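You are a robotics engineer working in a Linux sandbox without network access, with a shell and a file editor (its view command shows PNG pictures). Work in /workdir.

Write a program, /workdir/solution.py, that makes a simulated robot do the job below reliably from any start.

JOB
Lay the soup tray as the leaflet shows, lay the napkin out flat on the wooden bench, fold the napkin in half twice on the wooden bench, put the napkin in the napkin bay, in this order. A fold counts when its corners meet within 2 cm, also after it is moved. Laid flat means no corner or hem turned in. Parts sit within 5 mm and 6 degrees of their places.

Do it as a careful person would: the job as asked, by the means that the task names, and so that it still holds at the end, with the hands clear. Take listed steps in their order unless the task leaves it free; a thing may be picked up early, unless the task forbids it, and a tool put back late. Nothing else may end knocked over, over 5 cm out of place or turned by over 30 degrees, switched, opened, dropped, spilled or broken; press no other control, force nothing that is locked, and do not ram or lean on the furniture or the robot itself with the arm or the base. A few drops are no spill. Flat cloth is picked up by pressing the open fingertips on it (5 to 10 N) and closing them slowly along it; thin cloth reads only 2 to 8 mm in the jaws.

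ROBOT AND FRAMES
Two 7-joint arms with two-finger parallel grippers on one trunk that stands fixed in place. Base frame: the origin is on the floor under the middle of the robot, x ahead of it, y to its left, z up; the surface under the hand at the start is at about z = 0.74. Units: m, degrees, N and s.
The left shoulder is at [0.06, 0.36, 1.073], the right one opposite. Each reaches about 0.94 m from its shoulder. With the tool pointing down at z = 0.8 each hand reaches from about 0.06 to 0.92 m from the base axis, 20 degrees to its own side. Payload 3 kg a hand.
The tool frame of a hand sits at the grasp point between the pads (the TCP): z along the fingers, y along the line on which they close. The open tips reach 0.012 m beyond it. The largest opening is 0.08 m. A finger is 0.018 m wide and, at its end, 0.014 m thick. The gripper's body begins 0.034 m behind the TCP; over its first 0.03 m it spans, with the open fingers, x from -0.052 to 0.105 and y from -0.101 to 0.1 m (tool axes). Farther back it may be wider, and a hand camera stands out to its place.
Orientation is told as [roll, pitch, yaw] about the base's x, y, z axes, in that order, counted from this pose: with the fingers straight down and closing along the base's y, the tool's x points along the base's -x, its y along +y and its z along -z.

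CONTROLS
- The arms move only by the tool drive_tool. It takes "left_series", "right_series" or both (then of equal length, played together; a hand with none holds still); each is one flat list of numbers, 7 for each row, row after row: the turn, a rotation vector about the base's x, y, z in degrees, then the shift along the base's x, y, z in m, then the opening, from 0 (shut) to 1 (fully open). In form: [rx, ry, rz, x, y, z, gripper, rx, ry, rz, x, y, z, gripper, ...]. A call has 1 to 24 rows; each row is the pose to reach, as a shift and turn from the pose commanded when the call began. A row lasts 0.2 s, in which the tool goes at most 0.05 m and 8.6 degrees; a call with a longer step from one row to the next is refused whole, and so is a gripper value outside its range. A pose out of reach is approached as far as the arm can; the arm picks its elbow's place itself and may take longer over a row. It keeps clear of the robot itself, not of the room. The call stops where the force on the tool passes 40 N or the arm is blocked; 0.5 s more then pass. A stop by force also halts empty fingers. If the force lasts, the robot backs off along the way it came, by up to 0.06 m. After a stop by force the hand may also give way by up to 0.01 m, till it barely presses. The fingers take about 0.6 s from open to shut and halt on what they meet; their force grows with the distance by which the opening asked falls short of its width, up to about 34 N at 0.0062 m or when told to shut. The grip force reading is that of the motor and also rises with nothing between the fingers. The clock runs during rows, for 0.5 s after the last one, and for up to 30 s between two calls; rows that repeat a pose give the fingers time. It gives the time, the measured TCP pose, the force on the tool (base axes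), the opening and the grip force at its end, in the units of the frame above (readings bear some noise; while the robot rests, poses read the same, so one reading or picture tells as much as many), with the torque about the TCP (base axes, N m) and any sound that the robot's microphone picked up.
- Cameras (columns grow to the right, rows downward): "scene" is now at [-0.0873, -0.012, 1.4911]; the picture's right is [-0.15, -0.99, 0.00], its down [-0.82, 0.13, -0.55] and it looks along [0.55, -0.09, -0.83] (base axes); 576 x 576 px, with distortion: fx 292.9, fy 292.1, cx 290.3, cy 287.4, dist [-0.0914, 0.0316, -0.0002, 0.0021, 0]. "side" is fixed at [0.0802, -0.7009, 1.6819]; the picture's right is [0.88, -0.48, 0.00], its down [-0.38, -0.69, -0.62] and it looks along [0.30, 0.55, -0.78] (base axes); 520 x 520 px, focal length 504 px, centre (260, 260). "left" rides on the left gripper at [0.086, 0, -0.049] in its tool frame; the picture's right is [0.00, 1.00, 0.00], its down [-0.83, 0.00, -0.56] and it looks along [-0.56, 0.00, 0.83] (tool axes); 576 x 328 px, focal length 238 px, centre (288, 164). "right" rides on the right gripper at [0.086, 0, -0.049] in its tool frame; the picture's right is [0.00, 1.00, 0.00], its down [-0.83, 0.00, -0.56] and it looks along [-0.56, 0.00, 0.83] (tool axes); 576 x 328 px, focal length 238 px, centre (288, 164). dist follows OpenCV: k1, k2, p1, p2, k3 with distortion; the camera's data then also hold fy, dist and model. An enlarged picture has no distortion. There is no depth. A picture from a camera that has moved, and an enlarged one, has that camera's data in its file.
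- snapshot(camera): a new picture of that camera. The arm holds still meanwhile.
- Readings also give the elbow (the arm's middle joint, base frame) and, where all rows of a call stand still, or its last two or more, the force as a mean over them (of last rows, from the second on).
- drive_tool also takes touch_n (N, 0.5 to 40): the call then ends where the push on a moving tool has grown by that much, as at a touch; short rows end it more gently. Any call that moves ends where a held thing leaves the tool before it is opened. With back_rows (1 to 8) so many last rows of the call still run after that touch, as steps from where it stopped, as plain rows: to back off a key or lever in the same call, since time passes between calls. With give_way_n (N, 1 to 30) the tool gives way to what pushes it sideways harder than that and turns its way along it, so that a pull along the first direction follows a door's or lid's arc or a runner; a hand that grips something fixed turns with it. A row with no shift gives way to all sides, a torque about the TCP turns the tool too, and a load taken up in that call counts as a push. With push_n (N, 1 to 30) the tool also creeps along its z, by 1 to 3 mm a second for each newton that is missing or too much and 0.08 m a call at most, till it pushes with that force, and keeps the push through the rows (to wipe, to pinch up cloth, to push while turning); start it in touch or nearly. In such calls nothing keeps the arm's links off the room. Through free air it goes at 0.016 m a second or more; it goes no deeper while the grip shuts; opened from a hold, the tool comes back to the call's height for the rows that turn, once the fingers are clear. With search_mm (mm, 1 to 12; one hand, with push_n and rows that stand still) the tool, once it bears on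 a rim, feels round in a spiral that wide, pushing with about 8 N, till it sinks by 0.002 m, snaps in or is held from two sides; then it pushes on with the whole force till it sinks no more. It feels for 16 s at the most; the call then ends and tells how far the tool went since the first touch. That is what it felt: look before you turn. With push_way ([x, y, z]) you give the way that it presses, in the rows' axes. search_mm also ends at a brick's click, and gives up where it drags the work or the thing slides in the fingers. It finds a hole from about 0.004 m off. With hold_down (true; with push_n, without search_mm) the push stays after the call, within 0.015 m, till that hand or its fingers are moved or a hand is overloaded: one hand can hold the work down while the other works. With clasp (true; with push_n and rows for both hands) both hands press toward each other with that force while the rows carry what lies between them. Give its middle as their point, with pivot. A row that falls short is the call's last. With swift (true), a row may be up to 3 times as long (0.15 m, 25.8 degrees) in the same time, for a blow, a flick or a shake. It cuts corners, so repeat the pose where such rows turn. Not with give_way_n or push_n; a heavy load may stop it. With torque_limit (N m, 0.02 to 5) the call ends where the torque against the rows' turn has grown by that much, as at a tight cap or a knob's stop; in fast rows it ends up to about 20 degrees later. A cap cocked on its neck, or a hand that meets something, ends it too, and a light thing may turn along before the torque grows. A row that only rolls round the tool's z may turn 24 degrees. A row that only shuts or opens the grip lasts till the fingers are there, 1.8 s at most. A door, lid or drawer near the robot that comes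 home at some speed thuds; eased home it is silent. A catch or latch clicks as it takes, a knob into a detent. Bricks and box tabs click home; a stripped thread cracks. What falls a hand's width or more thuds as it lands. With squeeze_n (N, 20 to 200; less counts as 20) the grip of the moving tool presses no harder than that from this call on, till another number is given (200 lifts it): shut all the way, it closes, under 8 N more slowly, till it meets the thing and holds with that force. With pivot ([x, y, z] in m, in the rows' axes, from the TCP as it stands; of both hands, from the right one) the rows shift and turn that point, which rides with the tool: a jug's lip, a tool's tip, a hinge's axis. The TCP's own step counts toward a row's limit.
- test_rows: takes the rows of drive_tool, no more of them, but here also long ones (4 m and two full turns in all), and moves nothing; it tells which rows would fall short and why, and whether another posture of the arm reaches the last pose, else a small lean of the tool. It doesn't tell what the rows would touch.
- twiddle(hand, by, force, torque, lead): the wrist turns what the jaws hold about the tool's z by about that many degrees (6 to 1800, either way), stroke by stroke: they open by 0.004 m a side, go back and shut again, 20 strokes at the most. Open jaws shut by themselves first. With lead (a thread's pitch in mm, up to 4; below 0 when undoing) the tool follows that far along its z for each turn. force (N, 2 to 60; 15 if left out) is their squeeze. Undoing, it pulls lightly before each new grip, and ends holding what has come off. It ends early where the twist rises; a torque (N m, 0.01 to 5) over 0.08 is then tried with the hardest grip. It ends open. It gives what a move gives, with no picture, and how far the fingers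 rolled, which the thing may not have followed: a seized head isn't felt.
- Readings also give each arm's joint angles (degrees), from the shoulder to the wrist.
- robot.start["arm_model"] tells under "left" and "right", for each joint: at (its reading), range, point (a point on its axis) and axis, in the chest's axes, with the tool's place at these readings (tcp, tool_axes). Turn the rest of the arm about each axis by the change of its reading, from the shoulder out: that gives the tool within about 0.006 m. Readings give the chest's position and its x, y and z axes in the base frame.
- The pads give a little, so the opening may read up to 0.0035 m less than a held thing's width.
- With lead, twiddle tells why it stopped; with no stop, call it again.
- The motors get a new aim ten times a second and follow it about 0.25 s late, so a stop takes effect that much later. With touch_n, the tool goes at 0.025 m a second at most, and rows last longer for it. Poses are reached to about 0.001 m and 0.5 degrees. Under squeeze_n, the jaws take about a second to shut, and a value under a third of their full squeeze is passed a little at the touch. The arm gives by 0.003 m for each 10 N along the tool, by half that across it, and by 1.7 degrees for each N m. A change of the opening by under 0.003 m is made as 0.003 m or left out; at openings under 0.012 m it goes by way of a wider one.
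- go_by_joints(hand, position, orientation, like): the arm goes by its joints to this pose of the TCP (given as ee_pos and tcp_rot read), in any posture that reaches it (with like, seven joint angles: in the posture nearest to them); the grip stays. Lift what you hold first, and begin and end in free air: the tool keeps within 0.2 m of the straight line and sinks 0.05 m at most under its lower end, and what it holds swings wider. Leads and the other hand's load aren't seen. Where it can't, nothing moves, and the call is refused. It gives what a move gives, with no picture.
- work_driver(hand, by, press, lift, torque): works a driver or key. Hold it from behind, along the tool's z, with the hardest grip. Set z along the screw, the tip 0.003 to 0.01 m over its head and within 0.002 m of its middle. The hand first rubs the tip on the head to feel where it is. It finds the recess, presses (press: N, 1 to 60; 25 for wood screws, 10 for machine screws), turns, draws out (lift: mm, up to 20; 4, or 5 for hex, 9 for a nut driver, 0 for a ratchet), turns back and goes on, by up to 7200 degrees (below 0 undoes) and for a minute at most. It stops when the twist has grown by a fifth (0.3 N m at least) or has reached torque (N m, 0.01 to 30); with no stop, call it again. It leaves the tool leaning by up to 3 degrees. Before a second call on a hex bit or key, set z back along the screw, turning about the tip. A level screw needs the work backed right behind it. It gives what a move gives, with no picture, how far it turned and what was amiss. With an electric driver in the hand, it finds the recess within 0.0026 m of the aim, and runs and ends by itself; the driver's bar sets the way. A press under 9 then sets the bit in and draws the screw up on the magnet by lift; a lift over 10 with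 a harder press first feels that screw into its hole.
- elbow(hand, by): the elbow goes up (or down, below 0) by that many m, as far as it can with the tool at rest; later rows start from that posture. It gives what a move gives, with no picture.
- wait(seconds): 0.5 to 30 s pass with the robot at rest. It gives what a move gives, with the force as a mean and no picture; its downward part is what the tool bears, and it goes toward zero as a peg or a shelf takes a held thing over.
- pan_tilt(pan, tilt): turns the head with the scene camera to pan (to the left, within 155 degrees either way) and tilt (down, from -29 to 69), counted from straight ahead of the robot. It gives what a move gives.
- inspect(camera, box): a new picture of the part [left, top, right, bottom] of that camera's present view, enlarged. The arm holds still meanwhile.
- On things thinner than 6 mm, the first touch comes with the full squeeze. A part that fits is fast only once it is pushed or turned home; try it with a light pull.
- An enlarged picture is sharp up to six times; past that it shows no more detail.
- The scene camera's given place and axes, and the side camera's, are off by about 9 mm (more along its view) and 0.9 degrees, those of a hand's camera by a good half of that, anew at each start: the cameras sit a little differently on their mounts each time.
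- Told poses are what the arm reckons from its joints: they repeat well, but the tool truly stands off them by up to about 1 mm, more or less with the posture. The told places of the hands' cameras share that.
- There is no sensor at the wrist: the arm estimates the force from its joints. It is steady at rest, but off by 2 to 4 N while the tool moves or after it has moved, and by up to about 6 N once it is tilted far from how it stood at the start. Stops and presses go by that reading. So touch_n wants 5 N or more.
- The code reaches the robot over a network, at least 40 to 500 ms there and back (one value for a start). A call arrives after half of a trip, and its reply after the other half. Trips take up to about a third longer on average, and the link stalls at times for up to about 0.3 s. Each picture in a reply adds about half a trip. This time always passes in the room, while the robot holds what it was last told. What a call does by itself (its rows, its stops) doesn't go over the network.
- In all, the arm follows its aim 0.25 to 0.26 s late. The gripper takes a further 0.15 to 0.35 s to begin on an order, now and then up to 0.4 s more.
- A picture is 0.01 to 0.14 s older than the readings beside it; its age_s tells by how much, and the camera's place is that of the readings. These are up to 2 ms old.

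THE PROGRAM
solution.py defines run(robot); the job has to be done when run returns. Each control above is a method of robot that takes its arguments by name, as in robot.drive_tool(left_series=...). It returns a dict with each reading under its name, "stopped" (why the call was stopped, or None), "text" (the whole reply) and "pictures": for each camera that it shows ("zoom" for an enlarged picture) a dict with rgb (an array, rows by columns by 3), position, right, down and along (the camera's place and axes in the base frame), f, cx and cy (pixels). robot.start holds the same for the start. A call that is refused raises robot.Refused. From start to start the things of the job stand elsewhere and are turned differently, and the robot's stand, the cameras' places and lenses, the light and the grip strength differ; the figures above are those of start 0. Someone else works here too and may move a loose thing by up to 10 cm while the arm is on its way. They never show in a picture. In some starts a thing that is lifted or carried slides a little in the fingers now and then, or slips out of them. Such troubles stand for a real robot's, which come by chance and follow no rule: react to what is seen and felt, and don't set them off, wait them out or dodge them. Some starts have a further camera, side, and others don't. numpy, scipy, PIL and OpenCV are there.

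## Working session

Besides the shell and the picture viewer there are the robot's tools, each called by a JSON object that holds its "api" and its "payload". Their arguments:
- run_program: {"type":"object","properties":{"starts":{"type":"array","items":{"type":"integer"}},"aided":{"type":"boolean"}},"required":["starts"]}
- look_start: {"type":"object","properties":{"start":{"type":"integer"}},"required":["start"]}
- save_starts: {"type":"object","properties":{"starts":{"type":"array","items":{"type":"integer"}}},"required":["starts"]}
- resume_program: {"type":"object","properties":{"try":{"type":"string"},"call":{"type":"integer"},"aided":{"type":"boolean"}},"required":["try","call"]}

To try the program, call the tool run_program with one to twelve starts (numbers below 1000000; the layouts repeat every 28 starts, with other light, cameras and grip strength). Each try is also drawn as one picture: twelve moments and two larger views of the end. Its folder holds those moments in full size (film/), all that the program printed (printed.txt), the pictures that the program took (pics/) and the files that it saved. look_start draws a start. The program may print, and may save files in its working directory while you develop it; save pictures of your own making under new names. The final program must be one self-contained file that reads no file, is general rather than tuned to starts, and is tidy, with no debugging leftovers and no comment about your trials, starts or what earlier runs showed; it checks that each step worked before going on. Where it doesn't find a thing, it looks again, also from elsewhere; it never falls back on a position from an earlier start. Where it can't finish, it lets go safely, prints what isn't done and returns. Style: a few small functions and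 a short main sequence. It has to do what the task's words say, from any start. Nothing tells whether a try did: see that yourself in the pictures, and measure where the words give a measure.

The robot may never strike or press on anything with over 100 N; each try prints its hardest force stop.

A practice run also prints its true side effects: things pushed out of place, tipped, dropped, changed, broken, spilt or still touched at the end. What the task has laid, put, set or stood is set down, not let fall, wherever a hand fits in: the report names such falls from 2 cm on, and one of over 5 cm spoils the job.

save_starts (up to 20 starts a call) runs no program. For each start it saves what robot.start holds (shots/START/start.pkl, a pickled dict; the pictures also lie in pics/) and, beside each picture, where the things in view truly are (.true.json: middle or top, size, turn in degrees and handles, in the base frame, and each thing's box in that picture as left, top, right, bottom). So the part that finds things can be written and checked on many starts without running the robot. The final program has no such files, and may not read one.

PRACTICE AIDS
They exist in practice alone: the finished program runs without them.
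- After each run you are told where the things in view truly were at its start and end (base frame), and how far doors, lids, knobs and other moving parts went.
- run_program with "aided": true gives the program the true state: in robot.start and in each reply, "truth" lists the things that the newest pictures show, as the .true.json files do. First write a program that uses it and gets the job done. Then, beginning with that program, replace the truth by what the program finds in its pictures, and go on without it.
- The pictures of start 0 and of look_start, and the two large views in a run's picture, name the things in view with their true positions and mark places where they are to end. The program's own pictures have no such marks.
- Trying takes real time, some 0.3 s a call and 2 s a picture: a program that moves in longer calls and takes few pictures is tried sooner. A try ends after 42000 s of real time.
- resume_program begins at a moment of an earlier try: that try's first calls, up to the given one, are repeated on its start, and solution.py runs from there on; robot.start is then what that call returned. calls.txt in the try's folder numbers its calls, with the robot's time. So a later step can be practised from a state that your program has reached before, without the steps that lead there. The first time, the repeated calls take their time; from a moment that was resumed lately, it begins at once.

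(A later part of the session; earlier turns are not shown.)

```bash
cd /workdir && cat part/82_spreading.py part/85_folding.py
```

```text
# ---------------------------------------------------------------- spreading the napkin

# A lay by two hands begins SWEEP behind its end, so that the lower hem is brushed along the bench.
SWEEP = DROP + 0.06


def sides_of(corners):
    return np.linalg.norm(np.roll(corners, -1, 0) - corners, axis=1)


def is_flat(sheet):
    """Whether the whole napkin shows, with all four corners out."""
    if sheet.share < 0.9:
        return False
    corners = sheet.corners(90)
    gaps = np.linalg.norm(corners[:, None] - sheet.outline, axis=2).min(1)
    note("flat?", sheet.share, sides_of(corners), gaps, sheet.hems().mean())  # DEV
    return sheet.share > 0.955 and sides_of(corners).min() > 0.95 * SIDE and gaps.max() < 0.011 and sheet.hems().mean() > 0.8


def snug(sheet, hold):
    """The hold, moved across its line till each hand is at the edge of the cloth."""
    depths, inward = np.arange(-0.012, 0.03, 0.001), -towards(hold.way)
    left, right = (xy + depths[sheet.sample(sheet.mask, xy + depths[:, None] * inward).argmax()] * inward for xy in hold.ends.values())
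    return Hold((left + right) / 2, hold.line + (heading(left - right) - hold.line + 180) % 360 - 180, hold.side, distance(left, right) / 2)


def choose_hold(bench, sheet, failed, last):
    """The best hold on one hem: wide, at corners, and rather not on the hem that was held last.

    Returns it and the ways, counted from its line, that the corners in it face; or None.
    """
    relief, points, count = bench.relief(), sheet.outline.copy(), len(sheet.outline)
    is_tip = np.zeros(count, bool)
    for k, point in sheet.tips().items():
        points[np.arange(k - 2, k + 3) % count], is_tip[np.arange(k - 2, k + 3) % count] = point, True
    first, steps = (index.ravel() for index in np.mgrid[0:count, 36:min(count // 2, 82) + 1])
    final = (first + steps) % count
    a, b = points[first], points[final]
    chords, along = np.linalg.norm(b - a, axis=1), unit(b - a)
    inward = along[:, ::-1] * [-1, 1]
    sums = np.cumsum(np.tile(np.maximum(sheet.hems(), 0.65 * sheet.grain()), 2))
    score = ramp((sums[first + steps - 5] - sums[first + 5]) / (steps - 10), 0.35, 0.9)
    score *= (0.004 * steps < 1.04 * chords) & (chords < 1.03 * SIDE)
    for end, index, way in ((a, first, 1), (b, final, -1)):
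        score *= (unit(points[(index + 6 * way) % count] - end) * way * along).sum(1) > 0.93
        for depth in (0.012, PLEAT + FOOT + 0.008):
            score *= sheet.sample(sheet.mask, end + 0.008 * way * along + depth * inward) > 0
    score *= chords + 0.07 * is_tip[first] * (is_tip[final] | (along @ towards(68) > 0)) + 0.07 * is_tip[final]
    if last is not None:
        score *= np.where(inward @ towards(last.way) < -0.8, 0.55, 1)
    for hold in failed:
        score *= (np.linalg.norm((a + b) / 2 - hold.middle, axis=1) > 0.025) | (abs(chords / 2 - INSET - hold.half) > 0.02)
    best, seen = (0.035, None), set()
    for k in np.argsort(-score)[:np.count_nonzero(score)]:
        if score[k] > best[0] and (key := (first[k] // 3, final[k] // 3)) not in seen:
            seen.add(key)
            hold = Hold.between(a[k], b[k], INSET)
            if is_free(bench, relief, np.array([a[k], b[k]]), 0.005) and (value := score[k] * (1 - hold_effort(relief, hold) / 16)) > best[0]:
                best = value, (snug(sheet, hold), [90 + 90 * side * hold.side for side, index in ((-1, first[k]), (1, final[k])) if is_tip[index]])
    note("choice", best[0], best[1] and (str(best[1][0]), best[1][1], hold_effort(relief, best[1][0])), is_tip.sum() // 5)  # DEV
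    return best[1]


def plan_lay(relief, squares, hold, corners):
    """Where this hold is to end, so that the hem wanted next is within reach: that at a held corner, if only one is held."""
    options, wide = [], hold.half > 0.12
    places = [(np.cos(np.radians(corners[0])), 0), (0, 5), (-1, 8)] if len(corners) == 1 else [(0, 0), (-1, 3)]
    for hems in squares:
        for way, (cost, hem, halving) in hems.items():
            folding = min(halving, hems[(way + 90) % 360][2] + 6)
            beside = min(hems[round(hem.line + a) % 360][0] for a in corners or (0, 180))
            later = 0.25 * min(hems[(way + 180) % 360][0], 12) + 0.5 * min(folding, 20) if wide else 0.6 * min(beside, 16)
            for shift, extra in places[:1 if wide else 3] if hem.side == hold.side and cost < 25 else ():
                end = hold.to(hem.middle + shift * (hem.half - hold.half) * towards(hem.line), hem.line)
                options.append((hold_effort(relief, end) + hang_effort(end, -SWEEP) + later + extra, end))
    require(options, "there is no room on the bench for the napkin")
    note("ends", [(str(e), c) for c, e in [min(options, key=lambda option: option[0])]])  # DEV
    return min(options, key=lambda option: option[0])[1]


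def lay_by_two(bench, squares, hold, corners):
    """Lift the napkin by its hem and draw it out on the bench. Returns where that hem lies now."""
    arms, end = bench.arms, plan_lay(bench.relief(), squares, hold, corners)
    if len(corners) == 2 and hold.half > 0.125:
        hover(bench, hold.wider(-0.025).astride(0.08), GAPE)
        hold = aim_at_corners(bench, hold)
        end = hold.to(end.middle, end.line)
    else:
        hover(bench, hold.astride(0.045), GAPE)
    take(arms, hold, towards(hold.way))
    carry(arms, hold, end, -SWEEP, HANG)
    end = draw_taut(arms, end, -SWEEP)
    slope = [(0.015 - SWEEP, DROP - 0.005)] + [(-0.015 - 1.05 * (z - 0.02), z) for z in np.linspace(DROP - 0.02, 0.05, 4)]
    require(not arms.go(*(end.poses(*step) for step in slope), step=0.035), "the napkin could not be drawn out")
    set_down(arms, end)
    return end


def plan_kite(bench):
    """The place and the way to which one hand best draws the napkin, so that both can then take a hem beside its head."""
    def cost(kite):
        head, way = kite
        right, left = head - 0.28 * towards(way + np.array([20, -20])).T
        hems = [Hold.between(right, head, 0.03), Hold.between(head, left, 0.03)]
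        return sum(min(hold_effort(relief, hem), 20) for hem in hems) + effort(relief, {"left": fingertips(head, 0.01, tool(way - 90))})

    relief, shape = bench.relief(), np.array([(0.03, 0), (-0.25, 0.11), (-0.25, -0.11), (-0.33, -0.08), (-0.39, 0)])
    kites = [(np.array([x, bench.left - y]), way) for x in np.arange(0.5, 0.8, 0.03) for y in np.arange(0.05, 0.3, 0.03) for way in range(30, 90, 10)]
    kites = [(head, way) for head, way in kites if is_free(bench, relief, on_tray([*head, way], shape), 0.01)]
    require(kites, "there is no room on the bench for the napkin")
    note("kite", min(kites, key=cost), min(map(cost, kites)))  # DEV
    return min(kites, key=cost)


def choose_pinch(bench, sheet, shunned):
    """The left hand's pose for a pinch at a corner of the cloth, or else at its edge; rather not at the shunned places."""
    def cost(option):
        xy, extra, pose = option
        return effort(relief, {"left": pose}) + extra - 10 * distance(xy, sheet.middle) + sum(8 * ramp(distance(xy, p), 0.16, 0.04) for p in shunned)

    relief, tips, options = bench.relief(), sheet.tips(), []
    for k in [*tips, *range(0, len(sheet.outline), 6)]:
        xy = sheet.outline[k] + 0.028 * sheet.inward[k]
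        if sheet.sample(sheet.mask, xy + 0.012 * towards(np.arange(0, 360, 60)).T).all() and xy[0] > bench.front + 0.03 and xy[1] < bench.left - 0.03:
            z, bearing = 0.016 + 0.008 * bench.is_on_tray(xy), heading(xy - SHOULDER["left"][:2])
            options += [(xy, 4 * (k not in tips) + abs(lean) / 20, fingertips(xy, z, tool(bearing + yaw, lean)))
                        for yaw, lean in ((0, 0), (-60, 0), (-120, 0), (60, 0), (0, -12), (0, -20), (-170, 20), (-170, 30))]
    require(options, "the napkin lies where it cannot be picked up")
    note("by one", min(map(cost, options)), min(options, key=cost)[:2])  # DEV
    return min(options, key=cost)[2]


def lay_by_one(bench, pose, head, way):
    """Lift the napkin with the left hand and draw it out along way, up to the place for its head."""
    arms, length = bench.arms, 0.39
    hover(bench, {"left": pose}, 0.04)
    pinch(arms, ["left"], np.zeros(2))
    middle = head - length / 2 * towards(way)
    lift = [(pose[0] + 0.1 * UP, pose[1]), (at(pose[0][:2] + 0.3 * (middle - pose[0][:2]), BENCH + length + 0.05), pose[1])]
    slope = [fingertips(head - z * towards(way), z, tool(way - 90)) for z in (length + 0.02, 0.3, 0.2, 0.1, 0.008)]
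    stopped = arms.go(*({"left": eased("left", *step)} for step in lift + slope[:1]), step=0.04, hold=2)
    require(not stopped and not arms.go(*({"left": eased("left", *step)} for step in slope[1:]), step=0.04), "the napkin could not be carried")
    press(arms, ["left"])
    work_fingers(arms, ["left"], 0.04, np.zeros(2))


def spread(bench, squares, near):
    """Lay the napkin out again and again, each time by a longer stretch of hem, till it lies flat.

    Returns it and the hold on the hem that was laid last, if any.
    """
    (head, way), holds, shunned, last, most, stalled = plan_kite(bench), [], [], None, 0, 0
    for _ in range(40):
        sheet = look_at_napkin(bench, near)
        if is_flat(sheet) and min(hold_effort(bench.relief(), hold) for hold in creases(sheet.corners(90))) < 14:
            return sheet, last
        require(_D["sim"] < _D.get("limit", 1e9), "out of practice time")  # DEV
        most, stalled = (sheet.share, 0) if sheet.share > most + 0.05 else (most, stalled + (not holds))
        choice = choose_hold(bench, sheet, holds[:-2], last) if stalled < (9 if sheet.share > 0.8 else 4) else None
        try:
            if choice:
                holds.append(choice[0])
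                end = lay_by_two(bench, squares, *choice)
                holds, shunned, last, near = [], [], end, end.middle - SIDE / 2 * towards(end.way)
            else:
                pose = choose_pinch(bench, sheet, shunned)
                shunned.append(pose[0])
                lay_by_one(bench, pose, head, way)
                holds, shunned, last, near, most = [], [head], None, head - 0.16 * towards(way), 0
        except Unfinished as trouble:
            note("TROUBLE", trouble)  # DEV
            near = sheet.middle
        withdraw(bench)
    raise Unfinished("the napkin could not be laid flat")


# ---------------------------------------------------------------- folding the napkin

# A folded napkin is taken by its faces where it juts out over the bench's left edge, ASIDE from its corners.
JUT, ASIDE = 0.025, 0.055
KNOB = dict(aside=0.045)  # DEV
# The way of the fold from hanging free to lying: how far it is from its end, how high, and how far the hands lean.
DRAPE = [(0.16, 0.17, 0), (0.145, 0.13, 0), (0.075, 0.085, 20), (0, 0.035, 38)]


def drape(end):
    return [end.poses(PLEAT + FOOT - back, z, tilt) for back, z, tilt in DRAPE]


def plan_fold(bench, corners, last):
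    """The middle line by which the flat napkin is best taken, rather the one that halves the hem held last, and where it is to end."""
    def cost(end):
        middle = end.middle - SIDE / 4 * towards(end.way)
        is_clear = is_free(bench, relief, on_tray([*middle, end.way], box((-0.09, -0.155, 0), (0.085, 0.155, 0), 0.03)), 0.008)
        sliding = effort(relief, {"left": fingertips(middle + 0.08 * towards(end.line), 0.014, tool(0))})
        return (max(awkwardness(relief, poses) for poses in drape(end)) + crossing(end, PLEAT + FOOT) / 2 + sliding
                + abs(end.line - 90) / 4 + 8 * (bench.left - middle[1]) + 100 * (not is_clear))

    relief, holds = bench.relief(), creases(corners)
    hold = min(holds, key=lambda hold: hold_effort(relief, hold) + (6 * (towards(hold.line) @ towards(last.line)) ** 2 if last else 0))
    ends = [Hold((x, bench.left - y), line, side, hold.half) for x in np.arange(0.42, 0.68, 0.02) for y in np.arange(0.17, 0.33, 0.03)
            for line in (70, 80, 90) for side in (-1, 1)]
    end = min(ends, key=cost)
    note("fold 1", str(hold), hold_effort(relief, hold), str(end), cost(end), "last", str(last))  # DEV
    return next(other for other in holds if other.side == end.side and abs(other.line - hold.line) < 1), end


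def fold_once(bench, sheet, last):
    """Lift the flat napkin by its middle line and lay it down with both halves together.

    Returns the strip and the way that its open edge faces.
    """
    arms, (hold, end) = bench.arms, plan_fold(bench, sheet.corners(90), last)
    hover(bench, hold.astride(0.045), GAPE)
    take(arms, hold, np.zeros(2))
    carry(arms, hold, end, PLEAT + FOOT - DRAPE[0][0], DRAPE[0][1])
    stopped = arms.go(*drape(end)[1:], step=0.02, hold=1)
    require(not stopped and holding(arms) == list(HANDS), "the napkin could not be laid down folded")
    let_slip(bench, {hand: position - 0.03 * rotation[:, 2] for hand, (position, rotation) in drape(end)[-1].items()})
    strip = look_at_napkin(bench, end.middle - SIDE / 4 * towards(end.way), 0.3)
    note("strip", sides_of(strip.corners(end.line)), strip.share)  # DEV
    note_fold(1)  # DEV
    require(np.all(abs(sides_of(strip.corners(end.line)) - [SIDE, SIDE / 2, SIDE, SIDE / 2]) < 0.014), "the first fold is not even")
    return strip, end.way + 180


def slide(bench, start, end, spin, yaw=0):
    """Press the open left fingertips on the napkin and draw it along, turning it by spin."""
    arms = bench.arms
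    hover(bench, {"left": fingertips(start, 0.014 + 0.01 * bench.is_on_tray(start), tool(yaw - spin / 2))}, 0.05)
    press(arms, ["left"])
    z = arms.pose("left")[0][2]
    arms.go({"left": (at(end, z), tool(yaw + spin / 2))}, rows=int(max(distance(start, end) / 0.012, abs(spin) / 4)) + 1, hold=2, push_n=7)
    withdraw(bench)


def bring_to_edge(bench, sheet, way):
    """Slide the napkin till its side that faces way juts out. Returns its corners, those of that side first and as if level."""
    corners = sheet.corners(way + 90)
    lengths = sides_of(corners)[[3, 1], None]
    for _ in range(6):
        along = unit((corners[:2] - corners[:1:-1]).sum(0))
        corners[:2] = corners[:1:-1] + lengths * along
        front, spin = corners[:2].mean(0), (270 - heading(along)) % 360 - 180
        note("edge", front[1] - bench.left, spin, corners)  # DEV
        if abs(front[1] - bench.left - JUT) < 0.005 and abs(spin) < 7:
            return corners
        start = front - 0.07 * along
        end = np.array([np.clip(start[0], 0.53, 0.6), bench.left + JUT - 0.07])
        slide(bench, start, end, spin)
        corners = look_at_napkin(bench, end + [0, 0.07 - lengths.mean() / 2], 0.2 + lengths.mean() / 2.3).corners(180)
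    raise Unfinished("the napkin could not be brought to the bench's edge")


def take_by_faces(bench, corners, side, aside):
    """Grip the drooping side from below and above, near its far (side 1) or near corner. Returns where the fingertips are."""
    arms, along = bench.arms, unit((corners[:2] - corners[:1:-1]).sum(0))
    way, xy = heading(along), corners[int(side < 0)] + side * aside * unit(corners[1] - corners[0])
    xy += along * (bench.left + 0.0025 - xy[1]) / along[1]

    def jaws(out, z, opening):
        return {"left": (*fingertips(xy + (out - opening / 4) * along, z + 0.433 * opening, tool(way - 90), way, 60), opening)}

    bench.travel("left", *jaws(0.08, 0.07, 0.07)["left"])
    require(not arms.go(jaws(0.06, -0.034, 0.07), jaws(0, -0.034, 0.07), step=0.03, hold=1), "the hand cannot get to the bench's edge")
    arms.go(jaws(0, -0.002, 0.04), jaws(0, 0, 0.008), rows=4)
    arms.shut(["left"])
    note_snap(arms, "face", None, ["left"])  # DEV
    require(holding(arms) == ["left"], "the fingers missed the napkin")
    return xy


def let_slip(bench, away):
    """Open the fingers wide under the napkin's edge and draw each hand away to its position."""
    bench.arms.go({hand: (None, None, GAPE) for hand in away}, rows=4, hold=2)
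    note_cloth(bench.arms, "open")  # DEV
    bench.arms.go({hand: (position,) for hand, position in away.items()}, step=0.012, hold=1)
    withdraw(bench)


def fold_again(bench, strip, side):
    """Take the strip's left end by its faces and roll it over onto its right end."""
    arms, corners = bench.arms, bring_to_edge(bench, strip, 90)
    start, back = take_by_faces(bench, corners, side, ASIDE), unit((corners[:1:-1] - corners[:2]).sum(0))
    way, end = heading(back), 2 * (corners.mean(0) - start) @ back - 0.002
    arc = [fingertips(start + run * back, z, tool(way + 90), way, tilt) for run, z, tilt in (
        (0.01, 0.02, -56), (0.04, 0.05, -25), (0.09, 0.07, 10), (0.14, 0.07, 35), (0.2, 0.055, 40), (end, 0.035, 40))]
    note("arc", bench.relief().crowding(hand_points(GAPE) @ arc[-1][1].T + arc[-1][0]))  # DEV
    stopped = arms.go(*({"left": pose} for pose in arc), step=0.02, hold=1)
    note_snap(arms, "turned", None, ["left"])  # DEV
    require(not stopped and holding(arms) == ["left"], "the napkin could not be turned over")
    let_slip(bench, {"left": arc[-1][0] - 0.03 * arc[-1][1][:, 2]})
    quarter = look_at_napkin(bench, corners.mean(0) + SIDE / 4 * back, 0.26)
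    note("quarter", sides_of(quarter.corners(90)), quarter.share)  # DEV
    note_fold(2)  # DEV
    require(np.all(abs(sides_of(quarter.corners(90)) - SIDE / 2) < 0.017), "the second fold is not even")
    return quarter


def plan_bay(bench, hang, aside):
    """The poses that lay the napkin into the bay and leave it; it hangs so far below the fingers, so far to one side."""
    def poses(way, yaw, tilt):
        end = on_tray(bench.tray, BAY) + (hang - SIDE / 4 - 0.016) * towards(way) + 0.75 * aside * towards(yaw)
        steps = [(-hang + 0.005, 0.27), (-hang + 0.005, hang + 0.02), (-hang + 0.012, hang - 0.005), (-hang / 2 + 0.01, hang / 2 + 0.012),
                 (0, 0.025 + max(tilt, 0) / 2000), (0.045, 0.055)]
        return [fingertips(end + run * towards(way), z + FLOOR - BENCH, tool(yaw), way, tilt) for run, z in steps]

    def cost(option):
        way = poses(*option)
        strained = max(strain("left", *pose) for pose in way[1:])
        crowding = max(relief.crowding(hand_points(GAPE) @ rotation.T + position) for position, rotation in way[2:])
        return crowding + 1.5 * strained ** 2 + 40 * max(strained - 0.9, 0) + (40 - option[2]) / 8

    relief = bench.relief()
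    options = [(way, way + a, tilt) for way in bench.tray[2] + np.arange(0, 360, 90) for a in (-90, 90) for tilt in (40, 33, 26, 18, 10, 0, -12)]
    note("bay", min(options, key=cost), min(map(cost, options)))  # DEV
    return poses(*min(options, key=cost))


def put_in_bay(bench, quarter, side):
    """Take the folded napkin by its faces next to its corners, and lay it into the bay."""
    arms, corners = bench.arms, bring_to_edge(bench, quarter, 90 - 90 * side)
    bench.follow_tray("left", bench.view("left", bench.tray, 0.34, heading(at(bench.tray, 0) - SHOULDER["left"]), 10))
    start = take_by_faces(bench, corners, side, KNOB["aside"])
    way = heading((corners[:2] - corners[:1:-1]).sum(0))
    poses = plan_bay(bench, (start - corners[2:].mean(0)) @ towards(way), (start - corners.mean(0)) @ towards(way - 90))
    lift = [fingertips(start - back * towards(way), z, tool(way - 90), way, tilt) for back, z, tilt in ((0.005, 0.03, 50), (0.08, 0.12, 15), (0.12, 0.27, 0))]
    arms.go(*({"left": pose} for pose in lift), step=0.025)
    bench.travel("left", *eased("left", *poses[0]))
    note_cloth(arms, "over bay")  # DEV
    stopped = arms.go({"left": poses[1]}, step=0.035, hold=3) or arms.go(*({"left": pose} for pose in poses[2:-1]), step=0.015, hold=1)
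    note_snap(arms, "in bay", None, ["left"])  # DEV
    require(not stopped and holding(arms) == ["left"], "the napkin could not be carried")
    let_slip(bench, {"left": poses[-1][0]})


def settle_in_bay(bench):
    """See that the napkin lies folded within the bay; slide it in where it rests on a wall."""
    middle, relief = on_tray(bench.tray, BAY), bench.relief()
    for _ in range(4):
        sheet = look_at_napkin(bench, middle, 0.26)
        corners, reach = sheet.corners(bench.tray[2]), abs(in_tray(bench.tray, sheet.outline) - BAY).max()
        note("laid", sides_of(corners), reach)  # DEV
        note_fold(3)  # DEV
        note_quarter(bench, corners)  # DEV
        require(reach < 0.15 and 0.11 < sides_of(corners).min() and sides_of(corners).max() < 0.175, "the napkin did not come to lie well in its bay")
        if reach < 0.106:
            return
        yaw = min(range(-120, 61, 15), key=lambda yaw: sum(effort(relief, {"left": fingertips(xy, 0.012, tool(yaw))}) for xy in (middle, sheet.middle)))
        spin = (bench.tray[2] - heading(corners[1] - corners[0] + corners[2] - corners[3]) + 180) % 360 - 180
        slide(bench, corners.mean(0), middle, spin, yaw)
    raise Unfinished("the napkin is not in its bay")


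def serve_napkin(bench):
    """Spread, fold and put away the napkin; whatever does not come out well is begun anew."""
    squares, near = survey(bench), (0.8, bench.left - 0.2)
    bench.travel("right", *STANDBY)
    for _ in range(6):
        sheet, last = spread(bench, squares, near)
        note_fold(0)  # DEV
        try:
            strip, way = fold_once(bench, sheet, last)
            side = np.sign(towards(way)[0])
            bench.rest("right")
            put_in_bay(bench, fold_again(bench, strip, side), side)
            settle_in_bay(bench)
            return bench.rest("left")
        except Unfinished as trouble:
            note("TROUBLE", trouble)  # DEV
            withdraw(bench)
            near = sheet.middle
    raise Unfinished("the napkin could not be folded evenly")
```

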